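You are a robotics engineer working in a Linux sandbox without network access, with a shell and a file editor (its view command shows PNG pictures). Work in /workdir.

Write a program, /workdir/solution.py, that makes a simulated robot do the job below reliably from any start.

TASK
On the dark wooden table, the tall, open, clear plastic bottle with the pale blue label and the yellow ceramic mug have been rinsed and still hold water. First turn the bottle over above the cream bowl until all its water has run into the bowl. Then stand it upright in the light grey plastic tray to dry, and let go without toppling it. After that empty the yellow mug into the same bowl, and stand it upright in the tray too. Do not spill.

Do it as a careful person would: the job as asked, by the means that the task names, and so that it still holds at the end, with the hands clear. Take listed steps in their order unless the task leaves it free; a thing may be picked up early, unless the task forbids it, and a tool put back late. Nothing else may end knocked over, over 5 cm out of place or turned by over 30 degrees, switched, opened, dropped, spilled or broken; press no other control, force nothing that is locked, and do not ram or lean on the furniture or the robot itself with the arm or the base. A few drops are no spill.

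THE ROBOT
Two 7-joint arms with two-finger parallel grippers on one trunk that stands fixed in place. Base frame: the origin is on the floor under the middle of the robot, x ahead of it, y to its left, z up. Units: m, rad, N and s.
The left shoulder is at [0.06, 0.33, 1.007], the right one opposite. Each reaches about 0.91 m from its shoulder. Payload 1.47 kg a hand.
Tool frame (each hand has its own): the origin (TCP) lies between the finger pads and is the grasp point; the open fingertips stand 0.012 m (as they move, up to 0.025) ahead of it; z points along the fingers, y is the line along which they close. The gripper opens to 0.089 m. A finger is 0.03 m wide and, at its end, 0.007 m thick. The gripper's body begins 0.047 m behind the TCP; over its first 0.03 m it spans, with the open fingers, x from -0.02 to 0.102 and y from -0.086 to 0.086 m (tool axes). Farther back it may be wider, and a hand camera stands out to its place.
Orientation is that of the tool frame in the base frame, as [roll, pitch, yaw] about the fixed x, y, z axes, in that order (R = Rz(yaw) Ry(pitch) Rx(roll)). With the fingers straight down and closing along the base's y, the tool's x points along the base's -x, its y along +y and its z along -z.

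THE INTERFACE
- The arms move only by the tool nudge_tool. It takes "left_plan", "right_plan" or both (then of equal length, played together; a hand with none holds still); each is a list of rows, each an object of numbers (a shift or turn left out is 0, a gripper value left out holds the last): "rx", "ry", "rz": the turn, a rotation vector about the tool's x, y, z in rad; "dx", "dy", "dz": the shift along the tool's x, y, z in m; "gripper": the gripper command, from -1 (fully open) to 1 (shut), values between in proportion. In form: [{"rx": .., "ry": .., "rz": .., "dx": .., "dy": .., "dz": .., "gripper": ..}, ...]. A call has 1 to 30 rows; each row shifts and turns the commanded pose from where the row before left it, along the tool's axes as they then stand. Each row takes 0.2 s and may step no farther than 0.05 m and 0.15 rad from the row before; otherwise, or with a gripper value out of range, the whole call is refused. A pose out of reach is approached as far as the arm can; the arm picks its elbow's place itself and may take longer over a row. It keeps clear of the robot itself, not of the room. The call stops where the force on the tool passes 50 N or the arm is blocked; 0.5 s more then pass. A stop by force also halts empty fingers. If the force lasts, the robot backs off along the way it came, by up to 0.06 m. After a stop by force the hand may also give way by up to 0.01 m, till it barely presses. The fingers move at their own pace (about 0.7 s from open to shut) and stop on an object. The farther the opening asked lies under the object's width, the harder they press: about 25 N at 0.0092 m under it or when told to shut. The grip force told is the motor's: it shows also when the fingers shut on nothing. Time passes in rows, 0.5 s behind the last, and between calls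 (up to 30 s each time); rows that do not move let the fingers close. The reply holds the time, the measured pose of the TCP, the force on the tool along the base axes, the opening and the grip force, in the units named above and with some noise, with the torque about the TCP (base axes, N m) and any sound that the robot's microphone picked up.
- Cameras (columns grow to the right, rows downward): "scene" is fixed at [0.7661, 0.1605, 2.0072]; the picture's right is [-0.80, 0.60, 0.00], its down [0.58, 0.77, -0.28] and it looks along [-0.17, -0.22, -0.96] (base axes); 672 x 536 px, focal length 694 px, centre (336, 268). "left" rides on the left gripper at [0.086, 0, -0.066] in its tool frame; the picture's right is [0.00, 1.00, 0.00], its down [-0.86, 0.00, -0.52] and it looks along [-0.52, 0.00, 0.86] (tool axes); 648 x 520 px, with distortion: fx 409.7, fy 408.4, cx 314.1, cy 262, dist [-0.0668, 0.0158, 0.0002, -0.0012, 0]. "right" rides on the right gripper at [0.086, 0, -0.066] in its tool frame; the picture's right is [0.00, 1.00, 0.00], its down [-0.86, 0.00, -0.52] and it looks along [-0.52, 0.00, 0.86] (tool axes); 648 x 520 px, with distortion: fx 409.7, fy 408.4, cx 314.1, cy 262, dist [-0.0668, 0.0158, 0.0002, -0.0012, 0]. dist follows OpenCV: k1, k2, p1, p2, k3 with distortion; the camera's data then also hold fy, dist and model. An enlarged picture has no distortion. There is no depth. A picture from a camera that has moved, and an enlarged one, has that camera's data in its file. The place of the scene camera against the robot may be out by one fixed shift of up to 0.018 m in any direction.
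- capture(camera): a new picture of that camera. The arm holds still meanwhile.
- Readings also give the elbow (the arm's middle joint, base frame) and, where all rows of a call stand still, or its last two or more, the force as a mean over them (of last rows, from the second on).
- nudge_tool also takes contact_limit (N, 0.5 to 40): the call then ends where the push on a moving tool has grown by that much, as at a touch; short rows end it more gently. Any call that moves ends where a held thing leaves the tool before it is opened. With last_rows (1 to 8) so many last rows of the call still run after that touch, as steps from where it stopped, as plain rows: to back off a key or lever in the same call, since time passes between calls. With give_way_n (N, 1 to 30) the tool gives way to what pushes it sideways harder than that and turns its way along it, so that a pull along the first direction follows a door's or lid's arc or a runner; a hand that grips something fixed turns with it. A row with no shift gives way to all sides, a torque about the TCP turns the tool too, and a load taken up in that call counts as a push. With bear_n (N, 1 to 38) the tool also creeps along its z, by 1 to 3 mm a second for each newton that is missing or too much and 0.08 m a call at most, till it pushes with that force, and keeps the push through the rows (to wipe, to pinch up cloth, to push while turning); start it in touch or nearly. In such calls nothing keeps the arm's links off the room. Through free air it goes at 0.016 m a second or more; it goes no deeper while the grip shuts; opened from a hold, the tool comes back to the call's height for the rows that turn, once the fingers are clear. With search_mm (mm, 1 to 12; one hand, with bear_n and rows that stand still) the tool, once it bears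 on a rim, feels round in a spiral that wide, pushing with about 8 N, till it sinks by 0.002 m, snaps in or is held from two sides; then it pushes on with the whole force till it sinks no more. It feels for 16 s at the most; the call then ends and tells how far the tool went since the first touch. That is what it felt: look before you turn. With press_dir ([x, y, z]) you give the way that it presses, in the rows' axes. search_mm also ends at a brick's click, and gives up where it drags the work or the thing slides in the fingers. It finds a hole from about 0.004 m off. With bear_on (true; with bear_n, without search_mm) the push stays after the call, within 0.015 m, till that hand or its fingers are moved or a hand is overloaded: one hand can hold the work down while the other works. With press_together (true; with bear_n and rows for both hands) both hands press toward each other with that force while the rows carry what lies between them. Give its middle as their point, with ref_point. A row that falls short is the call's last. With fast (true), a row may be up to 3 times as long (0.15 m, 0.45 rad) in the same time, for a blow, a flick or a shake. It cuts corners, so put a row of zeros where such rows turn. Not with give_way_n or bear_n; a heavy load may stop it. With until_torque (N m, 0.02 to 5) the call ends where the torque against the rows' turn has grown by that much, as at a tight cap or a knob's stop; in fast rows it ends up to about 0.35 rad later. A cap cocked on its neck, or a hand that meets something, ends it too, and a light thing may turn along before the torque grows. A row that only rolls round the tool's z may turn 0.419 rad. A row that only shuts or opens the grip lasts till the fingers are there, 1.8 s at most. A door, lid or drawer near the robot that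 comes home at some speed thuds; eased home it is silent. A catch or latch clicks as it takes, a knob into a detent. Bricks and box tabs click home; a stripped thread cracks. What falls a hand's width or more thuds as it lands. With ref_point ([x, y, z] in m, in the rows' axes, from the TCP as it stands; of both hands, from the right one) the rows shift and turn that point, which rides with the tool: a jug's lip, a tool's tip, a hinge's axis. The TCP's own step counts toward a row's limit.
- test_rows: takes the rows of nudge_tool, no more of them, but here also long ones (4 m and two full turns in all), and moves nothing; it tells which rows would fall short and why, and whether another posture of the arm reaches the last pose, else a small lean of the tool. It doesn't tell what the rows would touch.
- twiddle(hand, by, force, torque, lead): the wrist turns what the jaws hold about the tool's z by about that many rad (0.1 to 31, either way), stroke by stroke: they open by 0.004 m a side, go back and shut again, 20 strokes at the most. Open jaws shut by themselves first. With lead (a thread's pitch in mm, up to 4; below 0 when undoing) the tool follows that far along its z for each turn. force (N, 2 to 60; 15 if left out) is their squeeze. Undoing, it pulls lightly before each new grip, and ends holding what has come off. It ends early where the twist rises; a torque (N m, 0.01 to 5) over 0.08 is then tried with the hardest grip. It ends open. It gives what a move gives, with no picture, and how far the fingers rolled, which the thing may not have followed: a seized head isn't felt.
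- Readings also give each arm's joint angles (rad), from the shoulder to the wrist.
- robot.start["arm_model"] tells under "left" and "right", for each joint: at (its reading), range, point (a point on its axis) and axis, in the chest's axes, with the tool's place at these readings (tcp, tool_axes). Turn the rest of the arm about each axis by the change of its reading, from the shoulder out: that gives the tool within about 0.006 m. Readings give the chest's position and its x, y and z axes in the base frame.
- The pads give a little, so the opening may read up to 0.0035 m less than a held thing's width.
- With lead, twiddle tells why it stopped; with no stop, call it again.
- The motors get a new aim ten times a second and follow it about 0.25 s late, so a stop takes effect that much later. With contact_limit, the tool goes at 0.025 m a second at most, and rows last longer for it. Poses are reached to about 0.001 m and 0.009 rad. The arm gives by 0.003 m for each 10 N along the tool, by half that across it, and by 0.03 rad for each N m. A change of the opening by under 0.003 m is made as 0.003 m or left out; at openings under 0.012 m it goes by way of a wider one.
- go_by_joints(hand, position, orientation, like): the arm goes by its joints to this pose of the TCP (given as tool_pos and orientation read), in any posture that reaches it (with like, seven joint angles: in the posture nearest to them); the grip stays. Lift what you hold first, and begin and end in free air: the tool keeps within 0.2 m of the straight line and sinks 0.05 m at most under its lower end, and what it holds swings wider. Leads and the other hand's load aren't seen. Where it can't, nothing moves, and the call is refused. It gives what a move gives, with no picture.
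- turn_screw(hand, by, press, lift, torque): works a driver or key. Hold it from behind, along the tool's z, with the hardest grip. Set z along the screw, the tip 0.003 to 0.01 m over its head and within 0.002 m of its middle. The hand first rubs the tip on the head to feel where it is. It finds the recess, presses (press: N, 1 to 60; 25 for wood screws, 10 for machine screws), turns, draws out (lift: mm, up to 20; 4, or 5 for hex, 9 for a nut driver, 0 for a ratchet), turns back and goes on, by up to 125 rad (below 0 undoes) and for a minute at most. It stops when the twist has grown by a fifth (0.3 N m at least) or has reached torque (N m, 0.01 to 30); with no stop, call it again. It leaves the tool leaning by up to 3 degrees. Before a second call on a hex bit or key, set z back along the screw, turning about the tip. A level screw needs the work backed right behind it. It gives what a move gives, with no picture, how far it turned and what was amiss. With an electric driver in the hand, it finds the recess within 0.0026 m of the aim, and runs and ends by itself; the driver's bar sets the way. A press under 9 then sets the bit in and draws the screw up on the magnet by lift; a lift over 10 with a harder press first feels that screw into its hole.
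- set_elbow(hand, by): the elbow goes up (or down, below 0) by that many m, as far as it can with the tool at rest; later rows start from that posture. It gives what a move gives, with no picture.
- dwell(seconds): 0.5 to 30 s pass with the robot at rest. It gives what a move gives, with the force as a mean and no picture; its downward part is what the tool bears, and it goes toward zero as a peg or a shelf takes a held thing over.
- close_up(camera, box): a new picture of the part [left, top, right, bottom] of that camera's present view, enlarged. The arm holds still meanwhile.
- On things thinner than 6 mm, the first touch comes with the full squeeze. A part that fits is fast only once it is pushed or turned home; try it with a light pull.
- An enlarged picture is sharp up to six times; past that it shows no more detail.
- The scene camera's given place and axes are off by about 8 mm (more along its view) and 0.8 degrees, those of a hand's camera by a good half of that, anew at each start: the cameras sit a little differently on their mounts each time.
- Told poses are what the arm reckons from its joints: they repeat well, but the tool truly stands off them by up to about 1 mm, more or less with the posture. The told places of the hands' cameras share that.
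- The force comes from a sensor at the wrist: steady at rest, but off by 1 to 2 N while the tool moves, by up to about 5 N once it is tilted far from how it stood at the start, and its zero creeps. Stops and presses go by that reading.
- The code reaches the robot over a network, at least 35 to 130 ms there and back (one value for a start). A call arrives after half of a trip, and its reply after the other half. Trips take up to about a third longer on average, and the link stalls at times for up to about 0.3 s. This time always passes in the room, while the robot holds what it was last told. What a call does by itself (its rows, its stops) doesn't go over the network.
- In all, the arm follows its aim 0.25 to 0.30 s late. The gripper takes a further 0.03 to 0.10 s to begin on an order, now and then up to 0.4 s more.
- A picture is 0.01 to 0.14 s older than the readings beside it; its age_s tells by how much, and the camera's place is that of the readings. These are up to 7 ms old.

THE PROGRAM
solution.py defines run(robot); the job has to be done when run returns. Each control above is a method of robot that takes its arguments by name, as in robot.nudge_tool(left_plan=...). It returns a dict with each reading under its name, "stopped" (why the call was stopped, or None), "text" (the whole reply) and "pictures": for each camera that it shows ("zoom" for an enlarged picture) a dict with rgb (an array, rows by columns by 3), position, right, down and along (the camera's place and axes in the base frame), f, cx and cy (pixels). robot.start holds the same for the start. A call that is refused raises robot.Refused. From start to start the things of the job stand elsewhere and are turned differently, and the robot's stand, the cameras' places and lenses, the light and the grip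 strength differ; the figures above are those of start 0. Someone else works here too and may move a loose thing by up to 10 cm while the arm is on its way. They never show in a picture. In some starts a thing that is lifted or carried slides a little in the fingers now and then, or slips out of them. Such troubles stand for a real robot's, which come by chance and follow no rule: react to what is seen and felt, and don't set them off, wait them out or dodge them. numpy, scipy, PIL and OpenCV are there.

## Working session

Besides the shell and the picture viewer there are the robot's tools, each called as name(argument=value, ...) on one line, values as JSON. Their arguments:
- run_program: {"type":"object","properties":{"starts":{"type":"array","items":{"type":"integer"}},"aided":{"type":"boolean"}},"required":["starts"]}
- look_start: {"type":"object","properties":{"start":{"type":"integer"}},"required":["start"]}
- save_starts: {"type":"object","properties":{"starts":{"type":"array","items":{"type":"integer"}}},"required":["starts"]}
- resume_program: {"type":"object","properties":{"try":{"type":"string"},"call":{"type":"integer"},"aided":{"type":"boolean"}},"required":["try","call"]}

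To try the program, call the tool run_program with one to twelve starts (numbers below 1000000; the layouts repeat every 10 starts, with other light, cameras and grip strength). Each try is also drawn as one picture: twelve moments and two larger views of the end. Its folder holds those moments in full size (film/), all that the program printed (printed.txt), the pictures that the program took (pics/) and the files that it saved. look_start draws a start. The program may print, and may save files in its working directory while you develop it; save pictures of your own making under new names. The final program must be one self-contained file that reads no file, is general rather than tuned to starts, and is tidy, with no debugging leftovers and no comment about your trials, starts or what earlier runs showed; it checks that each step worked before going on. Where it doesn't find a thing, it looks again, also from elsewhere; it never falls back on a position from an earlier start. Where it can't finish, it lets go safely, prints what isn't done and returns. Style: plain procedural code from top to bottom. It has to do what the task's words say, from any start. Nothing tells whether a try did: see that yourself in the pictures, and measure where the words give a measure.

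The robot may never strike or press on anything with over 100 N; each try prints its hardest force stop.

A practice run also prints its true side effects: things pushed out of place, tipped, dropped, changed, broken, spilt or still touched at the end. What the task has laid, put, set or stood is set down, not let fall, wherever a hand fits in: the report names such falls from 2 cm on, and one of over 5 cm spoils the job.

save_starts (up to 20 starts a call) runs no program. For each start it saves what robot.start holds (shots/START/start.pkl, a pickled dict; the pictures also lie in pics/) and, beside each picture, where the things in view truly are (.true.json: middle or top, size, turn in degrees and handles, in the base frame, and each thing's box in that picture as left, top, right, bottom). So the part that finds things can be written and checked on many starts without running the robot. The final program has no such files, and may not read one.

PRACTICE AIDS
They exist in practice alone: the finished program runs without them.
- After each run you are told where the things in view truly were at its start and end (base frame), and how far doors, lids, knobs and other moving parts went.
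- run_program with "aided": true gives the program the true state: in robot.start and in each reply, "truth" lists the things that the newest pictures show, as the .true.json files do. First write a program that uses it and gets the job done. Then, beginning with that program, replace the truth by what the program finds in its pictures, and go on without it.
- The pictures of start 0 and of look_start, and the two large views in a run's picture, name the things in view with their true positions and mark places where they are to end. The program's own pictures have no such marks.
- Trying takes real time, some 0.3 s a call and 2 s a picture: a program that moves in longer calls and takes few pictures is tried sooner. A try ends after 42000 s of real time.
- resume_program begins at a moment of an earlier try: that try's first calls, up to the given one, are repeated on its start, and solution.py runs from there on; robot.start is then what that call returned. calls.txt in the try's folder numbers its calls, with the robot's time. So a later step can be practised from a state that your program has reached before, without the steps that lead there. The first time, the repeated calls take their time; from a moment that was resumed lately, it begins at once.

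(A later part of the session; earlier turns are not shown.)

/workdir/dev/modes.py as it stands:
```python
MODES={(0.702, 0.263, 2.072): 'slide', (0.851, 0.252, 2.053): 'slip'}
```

```bash
cd /workdir/dev; cat p3_see.py
```

```text
# ---------------------------------------------------------------- seeing

# Weights on the logarithms of red, green and blue that take the wood to 0 and a thing to about 1.
COLOUR = {"bottle": (-2.2, 0.0, 2.2), "mug": (-0.3, 1.5, -1.2), "bowl": (-0.4, 0.3, 1.0), "tray": (-0.9, 0.2, 1.2)}
REACH_AREA = ((0.36, 0.96), (-0.6, 0.6))


def project(view, points):
    local = (points - view["pose"][:3, 3]) @ view["pose"][:3, :3]
    return local[..., :2] / np.maximum(local[..., 2:], 0.005) * np.diag(view["lens"])[:2] + view["lens"][:2, 2]


def sample(image, pixels):
    """The image's values at these pixels; NaN outside it."""
    flat = np.float32(pixels.reshape(-1, pixels.shape[-2], 2))
    values = cv2.remap(image, flat, None, cv2.INTER_LINEAR, borderValue=(np.nan,) * 3)
    return values.reshape(pixels.shape[:-1] + image.shape[2:])


def shadow_of(view, parts):
    """The pixels that convex parts cover."""
    mask = np.zeros(view["rgb"].shape[:2], np.uint8)
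    for part in parts:
        ahead = part[(part - view["pose"][:3, 3]) @ view["pose"][:3, 2] > 0.025]
        if len(ahead):
            cv2.fillConvexPoly(mask, cv2.convexHull(np.int32(project(view, ahead))), 1)
    return mask


def robot_parts(world, hand):
    parts = [carried(tool_pose(world, hand), part) for part in hand_parts(world["reading"][hand + "_opening"])]
    if hand in world["held"]:
        parts.append(carried(tool_pose(world, hand) @ world["hold"], vessel_points(world["held"][hand])))
    middles, radii = arm_balls(world["arms"][hand], joints_of(world, hand))
    return parts + [middle + radius * BALL for middle, radius in zip(middles, radii)]


def look(world, camera, masked=HANDS):
    """A new picture without distortion. Its tint is its colour against the wood's; NaN where a masked arm shows."""
    picture = world["robot"].capture(camera=camera)["pictures"][camera]
    lens = np.array([[picture["f"], 0, picture["cx"]], [0, picture.get("fy", picture["f"]), picture["cy"]], [0, 0, 1]])
    told = frame(picture["position"], np.column_stack([picture[axis] for axis in ("right", "down", "along")]))
    rgb = cv2.undistort(picture["rgb"], lens, np.array(picture.get("dist", np.zeros(5)), float))
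    view = {"camera": camera, "rgb": rgb, "lens": lens, "told": told, "pose": told @ world["mount"][camera]}
    tint = cv2.GaussianBlur(np.log(np.float32(rgb) + 8), (0, 0), 0.7)
    hidden = shadow_of(view, [part for hand in masked for part in robot_parts(world, hand)])
    tint[cv2.dilate(hidden, np.ones((11, 11), np.uint8)) > 0] = np.nan
    if camera not in world["wood"]:
        table = spots_in((0.55, 0.9), (-0.35, 0.4), 0.01)
        world["wood"][camera] = np.nanmedian(sample(tint, project(view, table)), 0)
    view["tint"] = tint - world["wood"][camera]
    for _ in range(2):
        wood = view["tint"][bare_wood(view)]
        if len(wood) > 15000:
            view["tint"] -= np.median(wood[::7], 0)
    return view


def bare_wood(view):
    tint = cv2.GaussianBlur(view["tint"], (0, 0), 1.5)
    light = tint.mean(2)
    return (np.abs(tint - light[..., None]).max(2) < 0.11) & (np.abs(light) < 0.45)


def spots_in(x_span, y_span, step):
    return np.stack(np.meshgrid(np.arange(*x_span, step), np.arange(*y_span, step), TABLE_Z), -1).reshape(-1, 3)


def body_points(name):
    """Points whose convex hull is a thing's outline."""
    if name == "tray":
        rim = circle(TRAY_CORNER, TRAY_HEIGHT, 16) @ turn(UP * np.pi / 16)
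        rim[:, :2] += np.sign(rim[:, :2]) * (TRAY_HALF - TRAY_CORNER)
        return np.vstack([rim, rim - 0.003 * UP, rim * [*(1 - TRAY_TAPER / TRAY_HALF), 0]])
    profile = PROFILE[name][:-1] if name == "bottle" else PROFILE[name]
    return np.vstack([circle(radius, height, 48) for radius, height in profile])


def outline(view, body, pose, count):
    """Evenly spread points of a convex body that lie on its outline, and the outline's normals there."""
    pixels = project(view, carried(pose, body))
    hull = cv2.convexHull(np.float32(pixels), returnPoints=False)[:, 0]
    edges = pixels[np.roll(hull, -1)] - pixels[hull]
    lengths = np.linalg.norm(edges, axis=1)
    ends = np.cumsum(lengths)
    along = (np.arange(count) + 0.5) / count * ends[-1]
    edge = np.searchsorted(ends, along)
    share = ((ends[edge] - along) / lengths[edge])[:, None]
    points = share * body[hull[edge]] + (1 - share) * body[np.roll(hull, -1)[edge]]
    return points, edges[edge, ::-1] * [1, -1] / lengths[edge, None]


def pixels_per_metre(view, points):
    return view["lens"][0, 0] / np.maximum((points - view["pose"][:3, 3]) @ view["pose"][:3, 2], 0.02)


def outline_score(view, shade, points, normals, gap):
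    """How well outlines (one in each row of points) part a thing's colour from its surroundings."""
    pixels = project(view, points)
    offset = (1 + gap * pixels_per_metre(view, points))[..., None] * normals
    inside, outside = sample(shade, pixels - offset), sample(shade, pixels + offset)
    step = np.minimum(np.clip(inside - outside, -0.3, 0.6), inside)
    return np.nansum(step, -1) / np.maximum(np.isfinite(step).sum(-1), 0.7 * len(normals))


def edge_offsets(shade, pixels, normals, reach):
    """How far along each normal the shade falls off, and by how much."""
    offsets = np.arange(-np.ceil(reach) - 2, np.ceil(reach) + 2.1, 0.25)
    profile = sample(shade, pixels[:, None] + offsets[:, None] * normals[:, None])
    fall, offsets = profile[:, :-12] - profile[:, 12:], offsets[6:-6]
    best = np.argmax(np.nan_to_num(fall) * np.exp(-0.5 * (offsets / reach) ** 2), 1)
    weights = np.maximum(np.nan_to_num(fall), 1e-3) ** 3 * (np.abs(offsets - offsets[best, None]) < 1.6)
    strength = np.where(np.isfinite(profile).all(1), fall[np.arange(len(best)), best], np.nan)
    return weights @ offsets / weights.sum(1), strength


def fit_outline(view, shade, contour, pose, freedom, reach):
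    """Fit a pose to the edges in a picture, where blur may swell an outline by a pixel or so.

    contour gives the outline for a pose; each row of freedom is a shift and a turn, in the thing's own
    axes, that it may make. Returns the pose, the share of the outline in view and the share of that on an edge.
    """
    def moved(amounts):
        return pose @ frame(amounts[1:] @ freedom[:, :3], turn(amounts[1:] @ freedom[:, 3:]))

    amounts = np.zeros(1 + len(freedom))
    for span in (reach, reach / 2, reach / 3, 0.0):
        points, normals = contour(moved(amounts))
        placed = carried(moved(amounts), points)
        pixels, scale = project(view, placed), np.median(pixels_per_metre(view, placed))
        offsets, strength = edge_offsets(shade, pixels, normals, 2 + span * scale)
        weight = np.clip(np.nan_to_num(strength) / 0.3, 0, 1) * (strength > 0.08)
        edges = pixels + offsets[:, None] * normals

        def misses(amounts):
            gaps = ((project(view, carried(moved(amounts), points)) - edges) * normals).sum(1)
            return weight * (gaps + 1.5 * np.tanh(amounts[0] / 5))

        amounts = least_squares(lambda amounts: np.append(misses(amounts), 0.3 * amounts), amounts,
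                                loss="cauchy", f_scale=0.7 + span * scale / 4, max_nfev=12).x
    on_edge = (weight > 0) & (np.abs(misses(amounts)) < weight * (0.9 + 0.0005 * scale))
    in_view = np.isfinite(strength)
    return moved(amounts), in_view.mean(), on_edge.sum() / max(in_view.sum(), 1)


def calibrate_hand_camera(world, hand, views):
    """Work out how the camera really sits on its mount, from where the open fingers show."""
    view, tool = views[-1], tool_pose(world, hand)
    brightest = np.max([np.float32(other["rgb"]) for other in views], 0).mean(2)
    shade = 0.5 + 2 * (world["wood"][hand].mean() - cv2.GaussianBlur(np.log(brightest + 8), (0, 0), 0.7))
    inner = world["reading"][hand + "_opening"] / 2
    pad = box((-0.015, 0.015), (inner, inner + 0.007), (-0.03, 0.012), step=0.05)

    def contour(pose):
        points, normals = map(np.vstack, zip(*[outline(view, pad * [1, side, 1], pose, 90) for side in (-1, 1)]))
        tips = points[:, 2] > np.where(points[:, 0] > 0, -0.003, -0.016)
        return points[tips], normals[tips]

    shifts = np.mgrid[-12:13, -12:13, -12:13].reshape(3, -1).T * 0.001
    points, normals = contour(tool)
    scores = outline_score(view, shade, carried(tool, points + shifts[:, None]), normals, 0.0005)
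    guess = tool @ frame(shifts[scores.argmax()])
    seen, _, agreement = fit_outline(view, shade, contour, guess, 0.01 * np.eye(6)[:3], 0.001)
    if agreement > 0.5:
        world["mount"][hand][:3, 3] += (tool[:3, 3] - seen[:3, 3]) @ view["told"][:3, :3]
    for other in views:
        other["pose"] = other["told"] @ world["mount"][hand]


def shade_of(view, name):
    return view["tint"] @ np.float32(COLOUR[name])


def search(view, name, area, foot):
    """The likeliest places of an upright thing in an area of the table, best first."""
    shade, body, found = shade_of(view, name), body_points(name), []
    step = 0.008 if name == "tray" else 0.005
    tile = spots_in((-0.06, 0.059), (-0.06, 0.059), step) * [1, 1, 0]
    for middle in spots_in(*[(low + 0.06, high + 0.059) for low, high in area], 0.12) + (foot - TABLE_Z) * UP:
        if (middle - view["pose"][:3, 3]) @ view["pose"][:3, 2] < 0.06:
            continue
        best = []
        for pose in upright(middle, np.arange(0, np.pi, np.pi / 20) if name == "tray" else np.zeros(1)):
            points, normals = outline(view, body, pose, 48)
            scores = outline_score(view, shade, carried(pose, points) + tile[:, None], normals, 0.7 * step)
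            best.append((scores.max(), frame(tile[scores.argmax()]) @ pose))
        found.append(max(best, key=lambda entry: entry[0]))
    return [pose for score, pose in sorted(found, key=lambda entry: -entry[0])[:5] if score > 0.1]


def ring_shows(view, pose):
    """How much of the white ring round the bottle's neck shows; None if it is out of view or seen edge on."""
    light, line = view["tint"].mean(2), (np.linalg.inv(pose) @ view["pose"])[:3, 3] - NECK_RING[1] * UP
    rings = np.array([circle(NECK_RING[0] + wider, NECK_RING[1], 36) for wider in np.linspace(-0.006, 0.006, 13)])
    values = sample(light, project(view, carried(pose, rings)))
    values = values[:, np.isfinite(values).all(0)]
    if values.shape[1] < 24 or line[2] < 0.4 * np.linalg.norm(line):
        return None
    return np.mean(values[3:10].max(0) > np.maximum(values[:3].min(0), values[10:].min(0)) + 0.08)


def handle_yaw(view, pose):
    """The way that the mug's handle points; None if it does not show."""
    shade = np.clip(shade_of(view, "mug"), 0, 0.6) - 0.25
    shade[cv2.dilate(shadow_of(view, [carried(pose, body_points("mug"))]), np.ones((3, 3), np.uint8)) > 0] = np.nan
    bow = np.vstack([np.linspace([a[0], 0, a[1]], [b[0], 0, b[1]], 6) for a, b in zip(HANDLE, HANDLE[1:])])
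    bow += 0.004 * (np.array([0.055, 0, 0.055]) - bow) / 0.03
    yaws = np.radians(np.arange(-180, 180, 2.0))
    scores = np.nansum(sample(shade, project(view, carried(upright(pose[:3, 3], yaws), bow))), 1) / len(bow)
    best = yaws[scores.argmax()]
    weights = np.maximum(scores - 0.6 * scores.max(), 0) * (np.abs(wrapped(yaws - best)) < 0.5)
    return best + weights @ wrapped(yaws - best) / weights.sum() if scores.max() > 0.06 else None


def water_level(view, pose):
    """How high the water stands in the bowl, by the dark line of its edge."""
    radius, height = np.array(PROFILE["bowl"][:-1]).T
    levels = np.arange(0.006, 0.04, 0.0005)
    rings = np.array([[circle(np.interp(level, height, radius) - inset, level, 40) for level in levels]
                      for inset in (0.0065, 0.002)])
    inside, outside = sample(view["tint"] @ np.float32([1.5, 0, -0.5]), project(view, carried(pose, rings)))
    steps = np.percentile(np.nan_to_num(outside - inside), 60, axis=1)
    return levels[steps.argmax()] if steps.max() > 0.1 else 0.0


def share_in_view(view, name, pose):
    points = outline(view, body_points(name), pose, 60)[0]
    return np.isfinite(sample(view["tint"], project(view, carried(pose, points)))).mean()


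def recognise(view, name, guess):
    """Fit a thing near a guessed pose. Returns how sure the fit is (0 to 1) and the pose."""
    body = body_points(name)
    freedom = np.diag([0.02, 0.02, 0, 0, 0, 0.2])[[0, 1, 5] if name == "tray" else [0, 1]]
    pose, in_view, agreement = fit_outline(view, shade_of(view, name), lambda pose: outline(view, body, pose, 120),
                                           guess, freedom, 0.006)
    points = outline(view, body, pose, 60)[0]
    inner = 0.88 * points + 0.12 * points.mean(0)
    filled = np.mean(sample(shade_of(view, name), project(view, carried(pose, inner))) > 0.4) / max(in_view, 0.01)
    sure = agreement * min(1.0, in_view / 0.6) * min(1.0, filled / 0.85)
    ring = ring_shows(view, pose) if name == "bottle" else None
    return sure if ring is None else min(1.0, sure * (0.4 + ring)), pose


def slide_seen(view, name, tool, hold):
    """How far a vessel has sunk, and the bottle has tipped, between the fingers; None if their camera can't tell."""
    body, shade, axis = body_points(name), shade_of(view, name), hold[:3, 2]
    body = carried(hold, body[body[:, 2] < NECK_RING[1]])
    freedom = np.array([[*(0.01 * axis), 0, 0, 0], [0, 0, 0, 0, 0.1, 0]])
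    if name == "bottle":
        own = np.nanmedian(view["tint"][shadow_of(view, [carried(tool, body)]) > 0], 0)
        shade = 2 + 0.5 * shade - 0.7 * np.log(4 * np.linalg.norm(view["tint"] - own, axis=2) + 1)
        pitches = np.arange(-0.4, 0.41, 0.02)
    else:
        shade, pitches, freedom = np.minimum(shade, 0.6), [0.0], freedom[:1]
    shifts, guesses = np.outer(np.arange(-0.04, 0.041, 0.002), axis), []
    for tipped in tool @ frame(rotation=turn(np.outer(pitches, [0, 1, 0]))):
        points, normals = outline(view, body, tipped, 150)
        scores = outline_score(view, shade, carried(tipped, points + shifts[:, None]), normals, 0.001)
        guesses.append((scores.max(), tipped @ frame(shifts[scores.argmax()])))
    fits = [fit_outline(view, shade, lambda pose: outline(view, body, pose, 200), guess, freedom, 0.002)
            for _, guess in sorted(guesses, key=lambda entry: -entry[0])[:3]]
    pose, in_view, agreement = max(fits, key=lambda fit: fit[1] * fit[2])
    slide = np.linalg.inv(tool) @ pose
    return (-slide[:3, 3] @ axis, turn_vector(slide[:3, :3])[1]) if in_view > 0.3 and agreement > 0.45 else None


def raised_points(views):
    """Points of whatever stands up from the table, by matching the last view with the others, level by level."""
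    view, shape = views[-1], views[-1]["rgb"].shape[:2]
    eye, to_ray = view["pose"][:3, 3], view["pose"][:3, :3] @ np.linalg.inv(view["lens"])
    depths = 1 / np.linspace(1 / (eye[2] + 0.1), 1 / 0.17, 100)
    images = [other["tint"] - 0.7 * cv2.GaussianBlur(np.nan_to_num(other["tint"]), (0, 0), 6) for other in views]
    costs = np.empty((len(depths),) + shape, np.float32)
    for level, depth in enumerate(depths):
        misfits = []
        for other, image in zip(views[:-1], images):
            across = np.eye(3) - np.outer(eye - other["pose"][:3, 3], UP) / depth
            warp = other["lens"] @ other["pose"][:3, :3].T @ across @ to_ray
            warped = cv2.warpPerspective(image, warp, shape[::-1], flags=cv2.INTER_LINEAR | cv2.WARP_INVERSE_MAP,
                                         borderValue=(np.nan,) * 3)
            misfit = cv2.transform(np.fmin(np.abs(warped - images[-1]), 0.25), np.full((1, 3), 1 / 3))
            misfits.append(cv2.blur(misfit, (11, 11)))
        costs[level] = np.mean(np.sort(misfits, 0)[:-1], 0)
    heights, best, least = eye[2] - depths, costs.argmin(0), costs.min(0)
    rival = np.where(np.abs(np.arange(len(depths))[:, None, None] - best) > 6, costs, 1).min(0)
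    flat = costs[heights < TABLE_Z + 0.008].min(0)
    sure = (np.minimum(flat, rival) > 1.25 * least + 0.006) & (least < 0.06) & (heights[best] > TABLE_Z + 0.015)
    levels = np.int16(np.where(sure, best, -1))
    cv2.filterSpeckles(levels, -1, 120, 1)
    rows, columns = np.nonzero(levels >= 0)
    rays = np.column_stack([columns, rows, np.ones(len(rows))]) @ to_ray.T
    return eye - rays * (depths[best[rows, columns]] / rays[:, 2])[:, None]


def sightings(world, view, name, area):
    """Fits of a thing in one view, best first: at its last known place, else anywhere in an area."""
    others = [carried(pose, vessel_points(other)) for other, pose in world["things"].items()
              if other in GRIP and name not in GRIP and other not in world["held"].values()]
    view = dict(view, tint=np.where(shadow_of(view, others)[..., None], np.nan, view["tint"]))
    known = world["things"].get(name)
    fits = [] if known is None else [recognise(view, name, known)]
    if not fits or fits[0][0] < 0.7:
        fits += [recognise(view, name, guess) for guess in search(view, name, area, TABLE_Z)]
    return sorted(fits, key=lambda fit: -fit[0])


def agreed_place(world, views, name, area):
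    """The place of a thing that the views together are surest of, or None. Near cameras count most."""
    fits = [(*fit, view) for view in views for fit in sightings(world, view, name, area)[:1] if fit[0] > 0.45]
    groups = [[other for other in fits if apart(other[1], fit[1]) < 0.035] for fit in fits]
    group = max(groups, key=lambda group: sum(fit[0] for fit in group), default=[])
    if sum(fit[0] for fit in group) < 0.55:
        return None
    weights = [sure ** 2 / np.linalg.norm(view["pose"][:3, 3] - pose[:3, 3]) ** 4 for sure, pose, view in group]
    position = np.average([fit[1][:3, 3] for fit in group], 0, weights)
    yaw = heading(group[np.argmax(weights)][1][:3, 0])
    if name == "mug":
        yaws = [handle_yaw(view, pose) for _, pose, view in group]
        yaw = next((yaw for yaw in yaws if yaw is not None), None)
        if yaw is None and name in world["things"] and apart(world["things"][name], frame(position)) < 0.02:
            yaw = heading(world["things"][name][:3, 0])
    return None if yaw is None else upright(position, yaw)


def calibrate_scene_camera(world, view):
    """Shift and turn the scene camera a little, so that it sees the things where the hands' cameras do."""
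    fits = {name: sightings(world, view, name, REACH_AREA)[:1] for name in world["things"]}
    pairs = [(fit[1], world["things"][name], body_points(name).mean(0)) for name in fits for fit in fits[name]
             if fit[0] > 0.5 and apart(fit[1], world["things"][name]) < 0.045]
    seen, placed = (np.reshape([carried(pair[i], pair[2][None]) for pair in pairs], (-1, 3)) for i in (0, 1))

    def mount(amounts):
        return frame(0.012 * amounts[:3], turn(0.012 * amounts[3:]))

    def misses(amounts):
        expected = project(dict(view, pose=view["told"] @ mount(amounts)), placed)
        return np.append((expected - project(view, seen)) / 2, amounts)

    world["mount"]["scene"] = mount(least_squares(misses, np.zeros(6)).x)
    view["pose"] = view["told"] @ world["mount"]["scene"]
```

```bash
cd /workdir/dev; cat p4_plan.py; cat dbg.py fault.py mkfault.py; ls ../runs; ls ../runs/018_start9 ../runs/018_start9/film
```

```text
# ---------------------------------------------------------------- planning

MAP_CORNER, MAP_CELL, MAP_SHAPE = np.array([-0.15, -0.9]), 0.003, (480, 600)
MAP_SPOTS = np.dstack([np.dstack(np.indices(MAP_SHAPE)) * MAP_CELL + MAP_CORNER, np.full(MAP_SHAPE, TABLE_Z)])
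MARGINS = (0.006, 0.012, 0.018, 0.03)
YAWS = np.radians(np.arange(-120, 121, 7.5))
POUR_SIDES = np.radians([-105, -90, -75, -60, -45, 45, 60, 75, 90, 105])
STAND_OFF, CARRY = 0.10, 0.12


def cells(points):
    index = np.clip(np.int32((points[..., :2] - MAP_CORNER) / MAP_CELL + 0.5), 0, np.array(MAP_SHAPE) - 1)
    return index[..., 0], index[..., 1]


def disc(radius):
    return cv2.getStructuringElement(cv2.MORPH_ELLIPSE, (2 * round(radius / MAP_CELL) + 1,) * 2)


def map_clutter(world, series, views):
    """The heights of the other things on the table, from series of neighbouring views and from single views."""
    known = [carried(pose, body_points(name) if name == "tray" else vessel_points(name))
             for name, pose in world["things"].items()]
    points = np.vstack([raised_points(neighbours) for neighbours in series])
    for view in views:
        empty = np.uint8(bare_wood(view)) | shadow_of(view, known)
        empty = cv2.erode(cv2.dilate(empty, np.ones((5, 5))), np.ones((11, 11)), borderValue=0)
        columns, rows = np.int32(np.clip(project(view, points), 0, np.array(empty.shape[::-1]) - 1)).T
        points = points[empty[rows, columns] == 0]
    heights = np.zeros(MAP_SHAPE, np.float32)
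    np.maximum.at(heights, cells(points), points[:, 2] - TABLE_Z)
    heights[cv2.dilate(height_map(dict(world, clutter=0 * heights)), disc(0.015)) > 0] = 0
    heights = cv2.dilate(cv2.morphologyEx(heights, cv2.MORPH_CLOSE, disc(0.03)), disc(0.006))
    world["clutter"] = heights * cv2.filterSpeckles(np.uint8(heights > 0), 0, 80, 0)[0]


def height_map(world, without=()):
    """How high things stand over each cell of the table."""
    heights = world["clutter"]
    for name in set(world["things"]) - set(without):
        pose = world["things"][name]
        x, y = np.moveaxis((MAP_SPOTS - pose[:3, 3]) @ pose[:3, :2], 2, 0)
        if name == "tray":
            inset = np.minimum(TRAY_HALF[0] - np.abs(x), TRAY_HALF[1] - np.abs(y))
            own = np.interp(inset, [0.0, 0.01, 0.02], [TRAY_HEIGHT, TRAY_HEIGHT, TRAY_FLOOR], left=0.0)
        else:
            radius, height = np.max(PROFILE[name], 0)
            handle = (name == "mug") & (np.abs(y) < 0.008) & (x > 0) & (x < np.max(HANDLE, 0)[0])
            own = (height + pose[2, 3] - TABLE_Z) * ((np.hypot(x, y) < radius) | handle)
        heights = np.maximum(heights, np.float32(own))
    return heights


def headroom(heights, points, sideways):
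    """The least height of each set of points over all that lies within some distance to their side."""
    return (points[..., 2] - TABLE_Z - cv2.dilate(heights, disc(sideways))[cells(points)]).min(-1)


def clearance(heights, routes, body):
    """The widest margin that a body keeps from everything along each route."""
    points, room = carried(np.float32(routes), np.float32(body)), np.zeros(len(routes))
    for margin in MARGINS:
        room[headroom(heights, points, margin).min(1) > margin] = margin
    return room


def hand_points(opening):
    return np.vstack(hand_parts(opening))


def best_route(world, hand, routes, room, costs, test=True):
    """The index of the route that is cheapest, roomy and well within the arm's reach."""
    arm, heights = world["arms"][hand], height_map(world, world["held"].values())
    usable = np.flatnonzero((room > 0) & np.isfinite(costs))
    if len(usable):
        tracks, miss = rehearse(arm, joints_of(world, hand), routes[usable])
        middles, radii = arm_balls(arm, tracks)
        arm_room = np.min([headroom(heights, middles[:, :, i], radius + 0.01) - radius
                           for i, radius in enumerate(radii)], 0)
        spare, steps = joint_room(arm, tracks), np.abs(np.diff(tracks, axis=1)).max(2)
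        tightness = 0.01 / room[usable] + 30 * np.maximum(0.02 - arm_room, 0) + 0.1 / np.maximum(spare, 0.01)
        effort = (steps ** 2).sum(1) + 0.03 * ((tracks[:, -1] - REST) ** 2).sum(1)
        total = costs[usable] + tightness + effort
        total[(miss > 0.002) | (spare < 0.08) | (arm_room < 0) | (steps.max(1) > 0.7)] = np.inf
        world["debug"] = dict(usable=usable, total=total, tracks=tracks, miss=miss, spare=spare, arm_room=arm_room, steps=steps, room=room, costs=costs)
        for index in usable[np.argsort(total)[:min(8, np.isfinite(total).sum())]]:
            rows = rows_between(np.concatenate([tool_pose(world, hand)[None], routes[index]]))
            if not test or "short" not in world["robot"].test_rows(**{hand + "_plan": rows})["text"]:
                world["debug"]["best"] = int(np.flatnonzero(usable == index)[0])
                return index
    raise OutOfReach(f"the {hand} arm has no clear way")


def rest_joints(arm, hand):
    return rehearse(arm, REST, leg(forward(arm, REST)[0], home_pose(hand), 4)[None])[0][0, -1]


def plan_home(world, hand):
    """A way from a high pose to where the hand waits, which unwinds the arm if it can."""
    arm, tool = world["arms"][hand], tool_pose(world, hand)
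    unwinding = forward(arm, np.linspace(joints_of(world, hand), rest_joints(arm, hand), 25)[1:])[0]
    routes = np.stack([unwinding, at_height(unwinding, np.maximum(unwinding[:, 2, 3], tool[2, 3].clip(max=TRAVEL_Z))),
                       leg(tool, home_pose(hand), 24)])
    room = clearance(height_map(world), routes, hand_points(FULL_OPENING))
    return routes[best_route(world, hand, routes, room, np.array([0.0, 0.0, 0.5]))]


def plan_retreat(world, hand):
    """A way for the open hand to draw back from whatever is near, and to rise."""
    tool, backs = tool_pose(world, hand), np.array([STAND_OFF, 0.06, 0.0])
    away = backed(tool, backs)
    routes = through(tool, (away, 4), (at_height(away, max(TRAVEL_Z, tool[2, 3])), 6))
    room = clearance(height_map(world, GRIP), routes[:, 1:], hand_points(FULL_OPENING))
    return routes[best_route(world, hand, routes, np.maximum(room, 0.001), -20 * backs)]


def grip_pose(name, pose, yaw):
    height, dip, short = GRIP[name]
    return backed(level_hand(pose[:3, 3] + height * UP, yaw, dip), short)


def plan_grasp(world, hand, name, test=True):
    """The way to a spot in front of a vessel, and the heading from which to take it."""
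    pose, body = world["things"][name], hand_points(FULL_OPENING)
    yaw, swoop = (grid.ravel() for grid in np.meshgrid(YAWS, [0.0, 0.08, 0.16]))
    grip = grip_pose(name, pose, yaw)
    near = backed(grip, STAND_OFF)
    routes = through(tool_pose(world, hand), (at_height(backed(near, swoop), TRAVEL_Z), 10), (near, 10),
                     (grip, 4), (raised(grip, CARRY), 4))
    room = np.minimum(clearance(height_map(world), routes[:, :20], body),
                      clearance(height_map(world, [name]), routes[:, 20:], body))
    handle_aside = np.abs(wrapped(heading(pose[:3, 0]) - yaw)) > np.radians(50)
    best = best_route(world, hand, routes, room, np.where(handle_aside & (name == "mug"), np.inf, 0.0), test)
    return routes[best, :20], yaw[best]


def plan_pour(world, hand, name, hold):
    """The way to the bowl, and the poses that tip the vessel over its lip, as low as all things allow."""
    yaw, side = (grid.ravel() for grid in np.meshgrid(YAWS, POUR_SIDES))
    tilts = np.linspace(0, FLOW[name][2], 18)
    way = upright([0, 0, 0], yaw + side)[:, None, :3, :3]
    spout = side - heading((level_hand([0, 0, 0], 0.0, GRIP[name][1]) @ hold)[:3, 0])
    radius, height = PROFILE[name][-1]
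    lip = upright([0, 0, 0], spout) @ frame([radius, 0, height])
    aim = world["things"]["bowl"][:3, 3] + (PROFILE["bowl"][-1][1] + 0.015) * UP - 0.022 * way[..., 0]
    tools = frame(aim, way @ turn(np.outer(tilts, [0, 1, 0]))) @ np.linalg.inv(hold @ lip)[:, None]

    heights = height_map(world, [name])
    body = np.vstack([hand_points(world["reading"][hand + "_opening"]), carried(hold, vessel_points(name))])
    lift = np.maximum(0.01 - headroom(heights, carried(np.float32(tools), np.float32(body)), 0.012), 0)
    lift += np.interp(tilts, [0, FLOW[name][0]], [0.05, 0])
    lift = np.maximum(lift, cv2.blur(cv2.dilate(lift, np.ones((1, 3))), (3, 1)))
    tools = raised(tools, lift)

    ways = through(tool_pose(world, hand), (tools[:, 0], 12))
    flowing = (tilts > FLOW[name][0]) & (tilts < FLOW[name][1])
    costs = 50 * lift[:, flowing].mean(1) + 5 * lift[:, -1]
    costs[(lift[:, flowing].mean(1) > 0.07) | ((name == "mug") & (np.abs(wrapped(spout)) < 1.2))] = np.inf
    best = best_route(world, hand, np.concatenate([ways, tools], 1), clearance(heights, ways, body), costs)
    world["debug"].update(yaw=yaw[best], side=side[best], lift=lift[best])
    return ways[best], tools[best], tilts


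def plan_set_down(world, hand, name, hold, spots, spot_costs):
    """The way to a pose over one of the spots, where the vessel can be lowered and left; and how it will stand."""
    spot, yaw = (grid.ravel() for grid in np.meshgrid(np.arange(len(spots)), YAWS))
    stands = upright(spots[spot], yaw + heading((level_hand([0, 0, 0], 0.0, GRIP[name][1]) @ hold)[:3, 0]))
    heights, shape = height_map(world, [name]), carried(stands, vessel_points(name))
    leeway = np.zeros(len(stands))
    for margin in MARGINS:
        leeway[headroom(heights, shape, margin) > -0.002] = margin
    keep = np.flatnonzero(leeway > 0)

    start, tools = tool_pose(world, hand), stands[keep] @ np.linalg.inv(hold)
    away = backed(tools, STAND_OFF)
    routes = through(start, (raised(tools, CARRY), 14), (tools, 4), (away, 4), (at_height(away, TRAVEL_Z), 6))
    room = np.min([leeway[keep], clearance(heights, routes, hand_points(FULL_OPENING)),
                   clearance(heights, routes[:, :14], carried(hold, vessel_points(name)))], 0)
    best = best_route(world, hand, routes, room, spot_costs[spot[keep]] + 0.01 / leeway[keep])
    world["debug"].update(yaw=yaw[keep][best], spot=spot[keep][best])
    return routes[best, :14], stands[keep[best]]


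def tray_spots(world, name):
    """Spots on the tray's floor, and their costs: the first vessel leaves the end nearest to the second free."""
    tray = world["things"]["tray"]
    reach = TRAY_HALF - 0.035 - PROFILE[name][1][0]
    spots = carried(tray, np.array([[x * reach[0], y * reach[1], TRAY_FLOOR] for x in (-1, 1) for y in (-1, 0, 1)]))
    if name == "mug":
        return spots, np.zeros(len(spots))
    shoulder = world["arms"]["left" if world["things"]["mug"][1, 3] > 0 else "right"]["point"][1]
    return spots, -30 * np.linalg.norm(spots - shoulder, axis=1)
# ---- development wrapper
import pickle,time as _time
np.set_printoptions(precision=3,suppress=True,linewidth=200)
_KEY={'bottle':'rubbing alcohol bottle','mug':'yellow mug','bowl':'prep bowl','tray':'takeout tray'}
_D=dict(n=0,truth={},world=None,log=open('log.txt','w'))
def _p(*a): print(*a,file=_D['log'],flush=True)
def _true(name):
    t=_D['truth'].get(_KEY[name])
    if t: return upright([t['centre'][0],t['centre'][1],t['foot_top_z'][0]],np.radians(t['yaw']))@frame([-0.0195*(name=='mug'),0,0])
class _Proxy:
    def __init__(s,r): s.r=r; s.start=r.start; s.Refused=r.Refused
    def __getattr__(s,k):
        def call(**kw):
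            w=_D['world']; pred=None
            if k=='nudge_tool' and w:
                h='left' if 'left_plan' in kw else 'right'
            out=getattr(s.r,k)(**kw); _D['n']+=1
            for t in out.get('truth') or []: _D['truth'][t['name']]=t
            if k=='capture':
                cam=kw['camera']
                pickle.dump((out['pictures'][cam],out.get('truth'),{a:b for a,b in w['reading'].items() if a!='pictures'},{a:w.get(a) for a in('mount','wood','things','held','hold')}),open(f"c{_D['n']:03d}_{cam}.pkl",'wb'))
            if k=='nudge_tool':
                extra=''
                if h in w['held'] and out.get('truth'):
                    n=w['held'][h]; t=[t for t in out['truth'] if t['name']==_KEY[n]]
                    if t:
                        T=frame(out[h+'_tool_pos'],Rotation.from_euler('xyz',out[h+'_orientation']).as_matrix()); V=T@w['hold']; c=carried(V,np.array([[0.0195*(n=='mug'),0,PROFILE[n][-1][1]/2]]))[0]
                        extra=f" inhand {(np.array(t[0]['centre'])-c)@T[:3,:3]*1000} tilt {t[0]['tilt']} vs {np.degrees(tilt_of(V)):.0f}"
                sound=[l for l in out['text'].split('\n') if 'sound' in l or 'hear' in l]
                _p(f"{_D['n']:3d} t{out['time']:.0f} {h[0]} {len(kw[h+'_plan'])} {np.array(out[h+'_tool_pos'])} q{np.round(out[h+'_joint angles'],1)} F{out[h+'_ft_force']} op {out[h+'_opening']} {out[h+'_gripper_force']}",out['stopped'] or '',extra,*sound)
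            if k=='test_rows' and 'short' in out['text']: _p('   test:',out['text'][:200])
            return out
        return call
def _wrap(name,after=None):
    f=globals()[name]
    def g(*a,**k):
        if a and isinstance(a[0],dict) and 'robot' in a[0] and _D['world'] is None: _D['world']=a[0]
        t0=_time.process_time()
        try: r=f(*a,**k)
        except Trouble as e: _p(f'  !! {name}',[x for x in a if isinstance(x,str)],e); raise
        if after: after(r,_time.process_time()-t0,*a,**k)
        return r
    globals()[name]=g
def _loc(r,dt,w,name,*a,**k):
    T=_true(name); _p(f"  == {name} {w['things'][name][:3,3]} yaw {np.degrees(heading(w['things'][name][:3,0])):.0f}",'' if T is None else f"err {(w['things'][name][:2,3]-T[:2,3])*1000}",f'call {_D["n"]} {dt:.1f}s')
def _sur(r,dt,w,**k):
    for n in _KEY: _loc(r,dt,w,n)
    pickle.dump((w['clutter'],w['things']),open('map.pkl','wb'))
def _plan(tag):
    def f(r,dt,w,*a,**k):
        d=w['debug']; b=d['best']; i=d['usable'][b]; q=d['tracks'][b]
        _p(f"  ## {tag} {[x for x in a if isinstance(x,str)]} n{np.isfinite(d['total']).sum()} tot {d['total'][b]:.1f} room {d['room'][i]:.3f} arm {d['arm_room'][b]:.3f} spare {d['spare'][b]:.2f} step {d['steps'][b].max():.2f}",{x:np.round(np.degrees(d[x])) for x in('yaw','side') if x in d},(d['lift'][7:]*1000).astype(int) if 'lift' in d else '',f'{dt:.1f}s')
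        _p('      q',*[f'{j}:{q[j].round(1)}' for j in dict(grasp=(9,19,27),pour=(11,29),set=(13,17,27),home=(23,))[tag]])
    return f
_wrap('locate',_loc); _wrap('survey',_sur); _wrap('plan_grasp',_plan('grasp')); _wrap('plan_pour',_plan('pour')); _wrap('plan_set_down',_plan('set')); _wrap('plan_home',_plan('home'))
_wrap('sightings',lambda r,dt,w,v,n,a:_p('     sight',n,v['camera'],[f"{s:.2f} {p[:2,3]}" for s,p in r[:2]]))
_wrap('calibrate_hand_camera',lambda r,dt,w,h,v:_p('  cal',h,r,w['mount'][h][:3,3]*1000))
for _n in('pick_up','pour','stand_in_tray','put_aside','set_down'): _wrap(_n,(lambda n:lambda r,dt,*a,**k:_p(f'  ** {n} done, call',_D['n']))(_n))
_wrap('water_rose',lambda r,dt,w,n:_p('  ~~ water',n,r,w['levels']))
_wrap('approach')
_wrap('move')
_wrap('slide_seen',lambda r,dt,v,n,*a:_p(f'  ~hold {n}',r and f'sag {r[0]*1000:.0f} pitch {np.degrees(r[1]):.0f}'))
_run=run
def run(robot): _run(_Proxy(robot))
# ---- fault injection for development
import os
_F=dict(mode=None,seen={},blind=0)
def _once(key):
    _F['seen'][key]=_F['seen'].get(key,0)+1
    return _F['seen'][key]==1
def _before(name,fn):
    f=globals()[name]
    def g(*a,**k):
        r=fn(*a,**k)
        return f(*a,**k) if r is None else r[0]
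    globals()[name]=g
def _false(w,name,dx,dy,yaw=0.0,blind=0):
    w['things'][name]=frame([dx,dy,0])@w['things'][name]@frame(rotation=turn(UP*yaw)); _F['blind']=blind
    _p(f'  !! FAULT belief of {name} off by',dx,dy,yaw,'blind',blind)
def _regrip(w,hand,name,rise):
    r=w['robot']; T=tool_pose(w,hand); key=hand+'_plan'
    r.nudge_tool(**{key:[{'gripper':-1.0},{},{}]})
    r.nudge_tool(**{key:rows_between(raised(T,np.linspace(0,rise,9)))})
    w['reading']=r.nudge_tool(**{key:[{'gripper':1.0},{},{},{}]})
    _p(f'  !! FAULT {name} regripped higher by',rise)
def _g(w,hand,name,test=True):
    if test and _F['mode']=='move' and _once('g'+name):
        _false(w,name,*dict(bottle=(-0.07,0.05),mug=(0.0,-0.045,0.4,2))[name])
    if test and _F['mode']=='late' and _once('g'+name):
        _false(w,name,*dict(bottle=(0.0,0.05,0,3),mug=(-0.09,0.0,0,4))[name])
    if test and _F['mode']=='blob' and name=='mug' and _once('g'+name):
        w['clutter'][np.linalg.norm(MAP_SPOTS-w['things']['mug'][:3,3],axis=2)<0.07]=0.1; _p('  !! FAULT blob')
_before('plan_grasp',_g)
def _pp(w,hand,name,hold):
    if _F['mode']=='move' and _once('p'+name): _false(w,'bowl',*dict(bottle=(-0.08,0.04),mug=(-0.03,-0.06,0,1))[name])
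    if _F['mode']=='late' and _once('p'+name): _false(w,'bowl',*dict(bottle=(-0.05,0.03,0,2),mug=(0.04,-0.06,0,2))[name])
_before('plan_pour',_pp)
def _ts(w,name):
    if _F['mode']=='move' and name=='bottle' and _once('t'+name): _false(w,'tray',-0.06,-0.06,0.3)
    if _F['mode']=='late' and name=='bottle' and _once('t'+name): _false(w,'tray',0.0,-0.07,0.0,1)
    if _F['mode']=='slide' and name=='bottle' and _once('t'+name):
        w['hold']=frame(rotation=turn([0,0.25,0]))@w['hold']; _p('  !! FAULT pitch belief')
_before('tray_spots',_ts)
def _si(w,name,first='scene'):
    if _F['blind']>0:
        _F['blind']-=1; return [(w['things'][name],[])]
_before('sight',_si)
def _rv(w,hand):
    name=w['held'][hand]
    if _F['mode']=='slide' and _once('r'+name): _regrip(w,hand,name,dict(bottle=0.022,mug=0.017)[name])
    if _F['mode']=='slip' and _once('r'+name): _regrip(w,hand,name,dict(bottle=0.08,mug=0.075)[name])
_before('right_vessel',_rv)
def _lt(w,hand):
    if _F['mode']=='slip' and w['held'][hand]=='mug' and _once('l'): _p('  !! FAULT false touch'); return [tool_pose(w,hand)[2,3]]
_before('lower_to_touch',_lt)
_run2=run
def run(robot):
    _p('cwd',os.getcwd())
    key=tuple(np.round(robot.start['pictures']['scene']['position'],3))
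    _F['mode']=MODES.get(key); _p('  !! MODE',_F['mode'])
    _run2(robot)
import sys,pickle,numpy as np
M={}
for a in sys.argv[1:]:
    i,m=a.split(':'); s=pickle.load(open(f'/workdir/shots/{i}/start.pkl','rb')); M[tuple(float(x) for x in np.round(s['pictures']['scene']['position'],3))]=m
open('modes.py','w').write('MODES='+repr(M)+'\n')
002_start1
003_start1
004_start1
005_start1
006_start20
006_start21
006_start22
006_start23
006_start24
006_start25
006_start26
006_start27
006_start28
006_start29
007_start30
007_start31
008_start30
008_start31
009_start32
009_start38
010_start33
010_start35
011_start34
011_start36
011_start37
011_start39
011_start40
011_start41
011_start42
011_start48
012_start1051
012_start20362
012_start314159
012_start5128
012_start57
012_start777
013_start100
013_start1255
013_start203
013_start304
013_start405
013_start506
013_start611
013_start722
013_start833
013_start944
014_start1
014_start2
014_start4
014_start6
015_start3
015_start4
015_start5
015_start7
015_start8
015_start9
016_start60
016_start61
016_start62
016_start63
016_start64
016_start65
016_start66
016_start67
016_start68
016_start69
016_start70
016_start71
017_start60
018_start1
018_start4
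018_start60
018_start8
018_start9
../runs/018_start9:
c008_left.pkl
c010_left.pkl
c012_left.pkl
c014_left.pkl
c016_right.pkl
c018_right.pkl
c020_right.pkl
c022_right.pkl
c023_scene.pkl
c024_scene.pkl
c025_scene.pkl
c028_scene.pkl
c030_scene.pkl
c032_left.pkl
c034_left.pkl
c037_left.pkl
c039_left.pkl
c040_scene.pkl
c041_right.pkl
c043_right.pkl
c056_scene.pkl
c057_scene.pkl
c060_scene.pkl
c062_scene.pkl
c064_right.pkl
c066_right.pkl
c069_right.pkl
c071_right.pkl
c072_scene.pkl
c073_left.pkl
c074_scene.pkl
c077_scene.pkl
c079_scene.pkl
c080_left.pkl
c081_right.pkl
c082_right.pkl
c084_scene.pkl
c090_scene.pkl
c093_scene.pkl
c095_scene.pkl
c096_right.pkl
c097_scene.pkl
c109_scene.pkl
c110_scene.pkl
c111_scene.pkl
c112_scene.pkl
c115_scene.pkl
c117_scene.pkl
c119_right.pkl
c121_right.pkl
c124_right.pkl
c134_scene.pkl
c135_scene.pkl
c136_left.pkl
c137_right.pkl
c138_scene.pkl
c139_left.pkl
c140_right.pkl
c142_left.pkl
c145_right.pkl
c148_left.pkl
c151_right.pkl
c153_scene.pkl
c154_scene.pkl
c155_left.pkl
c156_right.pkl
c157_scene.pkl
c158_left.pkl
c159_right.pkl
c161_left.pkl
c164_right.pkl
c167_left.pkl
c170_right.pkl
c172_scene.pkl
c173_scene.pkl
c174_left.pkl
c175_right.pkl
c176_scene.pkl
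c177_left.pkl
c178_right.pkl
c180_left.pkl
c183_right.pkl
c186_left.pkl
c189_right.pkl
c197_left.pkl
c199_left.pkl
c201_left.pkl
c203_left.pkl
c205_right.pkl
c207_right.pkl
c209_right.pkl
c211_right.pkl
c212_scene.pkl
c213_scene.pkl
c214_scene.pkl
c215_left.pkl
c216_right.pkl
c217_scene.pkl
c218_left.pkl
c219_right.pkl
c221_left.pkl
c224_right.pkl
c227_left.pkl
c230_right.pkl
c232_scene.pkl
c233_scene.pkl
c234_left.pkl
c235_right.pkl
c236_scene.pkl
c237_left.pkl
c238_right.pkl
c240_left.pkl
c243_right.pkl
c246_left.pkl
c249_right.pkl
c251_scene.pkl
c252_scene.pkl
c253_left.pkl
c254_right.pkl
c255_scene.pkl
c256_left.pkl
c257_right.pkl
c259_left.pkl
c262_right.pkl
c265_left.pkl
c268_right.pkl
c270_scene.pkl
c271_scene.pkl
c272_left.pkl
c273_right.pkl
c274_scene.pkl
c275_left.pkl
c276_right.pkl
c278_left.pkl
c281_right.pkl
c284_left.pkl
c287_right.pkl
c289_scene.pkl
c290_scene.pkl
c291_left.pkl
c292_right.pkl
c293_scene.pkl
c294_left.pkl
c295_right.pkl
c297_left.pkl
c300_right.pkl
c303_left.pkl
c306_right.pkl
c315_left.pkl
c317_left.pkl
c319_left.pkl
c321_left.pkl
c323_right.pkl
c325_right.pkl
c327_right.pkl
c329_right.pkl
c330_scene.pkl
c331_scene.pkl
c332_scene.pkl
c333_left.pkl
c334_right.pkl
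c335_scene.pkl
c336_left.pkl
c337_right.pkl
c339_left.pkl
c342_right.pkl
c345_left.pkl
c348_right.pkl
c350_scene.pkl
c351_scene.pkl
c352_left.pkl
c353_right.pkl
c354_scene.pkl
c355_left.pkl
c356_right.pkl
c358_left.pkl
c361_right.pkl
c364_left.pkl
c367_right.pkl
c369_scene.pkl
c370_scene.pkl
c371_left.pkl
c372_right.pkl
c373_scene.pkl
c374_left.pkl
c375_right.pkl
c377_left.pkl
c380_right.pkl
c383_left.pkl
c386_right.pkl
c388_scene.pkl
c389_scene.pkl
c390_left.pkl
c391_right.pkl
c392_scene.pkl
c393_left.pkl
c394_right.pkl
c396_left.pkl
c399_right.pkl
c402_left.pkl
c405_right.pkl
c407_scene.pkl
c408_scene.pkl
c409_left.pkl
c410_right.pkl
c411_scene.pkl
c412_left.pkl
c413_right.pkl
c415_left.pkl
c418_right.pkl
c421_left.pkl
c424_right.pkl
c433_left.pkl
c435_left.pkl
c437_left.pkl
c439_left.pkl
c441_right.pkl
c443_right.pkl
c445_right.pkl
c447_right.pkl
c448_scene.pkl
c449_scene.pkl
c450_scene.pkl
c451_left.pkl
c452_right.pkl
c453_scene.pkl
c454_left.pkl
c455_right.pkl
c457_left.pkl
c460_right.pkl
c463_left.pkl
c466_right.pkl
c468_scene.pkl
c469_scene.pkl
c470_left.pkl
c471_right.pkl
c472_scene.pkl
c473_left.pkl
c474_right.pkl
c476_left.pkl
c479_right.pkl
c482_left.pkl
c485_right.pkl
c487_scene.pkl
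c488_scene.pkl
c489_left.pkl
c490_right.pkl
c491_scene.pkl
c492_left.pkl
c493_right.pkl
c495_left.pkl
c498_right.pkl
c501_left.pkl
c504_right.pkl
c506_scene.pkl
c507_scene.pkl
c508_left.pkl
c509_right.pkl
c510_scene.pkl
c511_left.pkl
c512_right.pkl
c514_left.pkl
c517_right.pkl
c520_left.pkl
c523_right.pkl
calls.txt
film
film.png
log.txt
map.pkl
pics
printed.txt
solution.py

../runs/018_start9/film:
00_0s.png
01_112s.png
02_226s.png
03_336s.png
04_381s.png
05_429s.png
06_471s.png
07_512s.png
08_560s.png
09_601s.png
10_622s.png
11_643s.png
```

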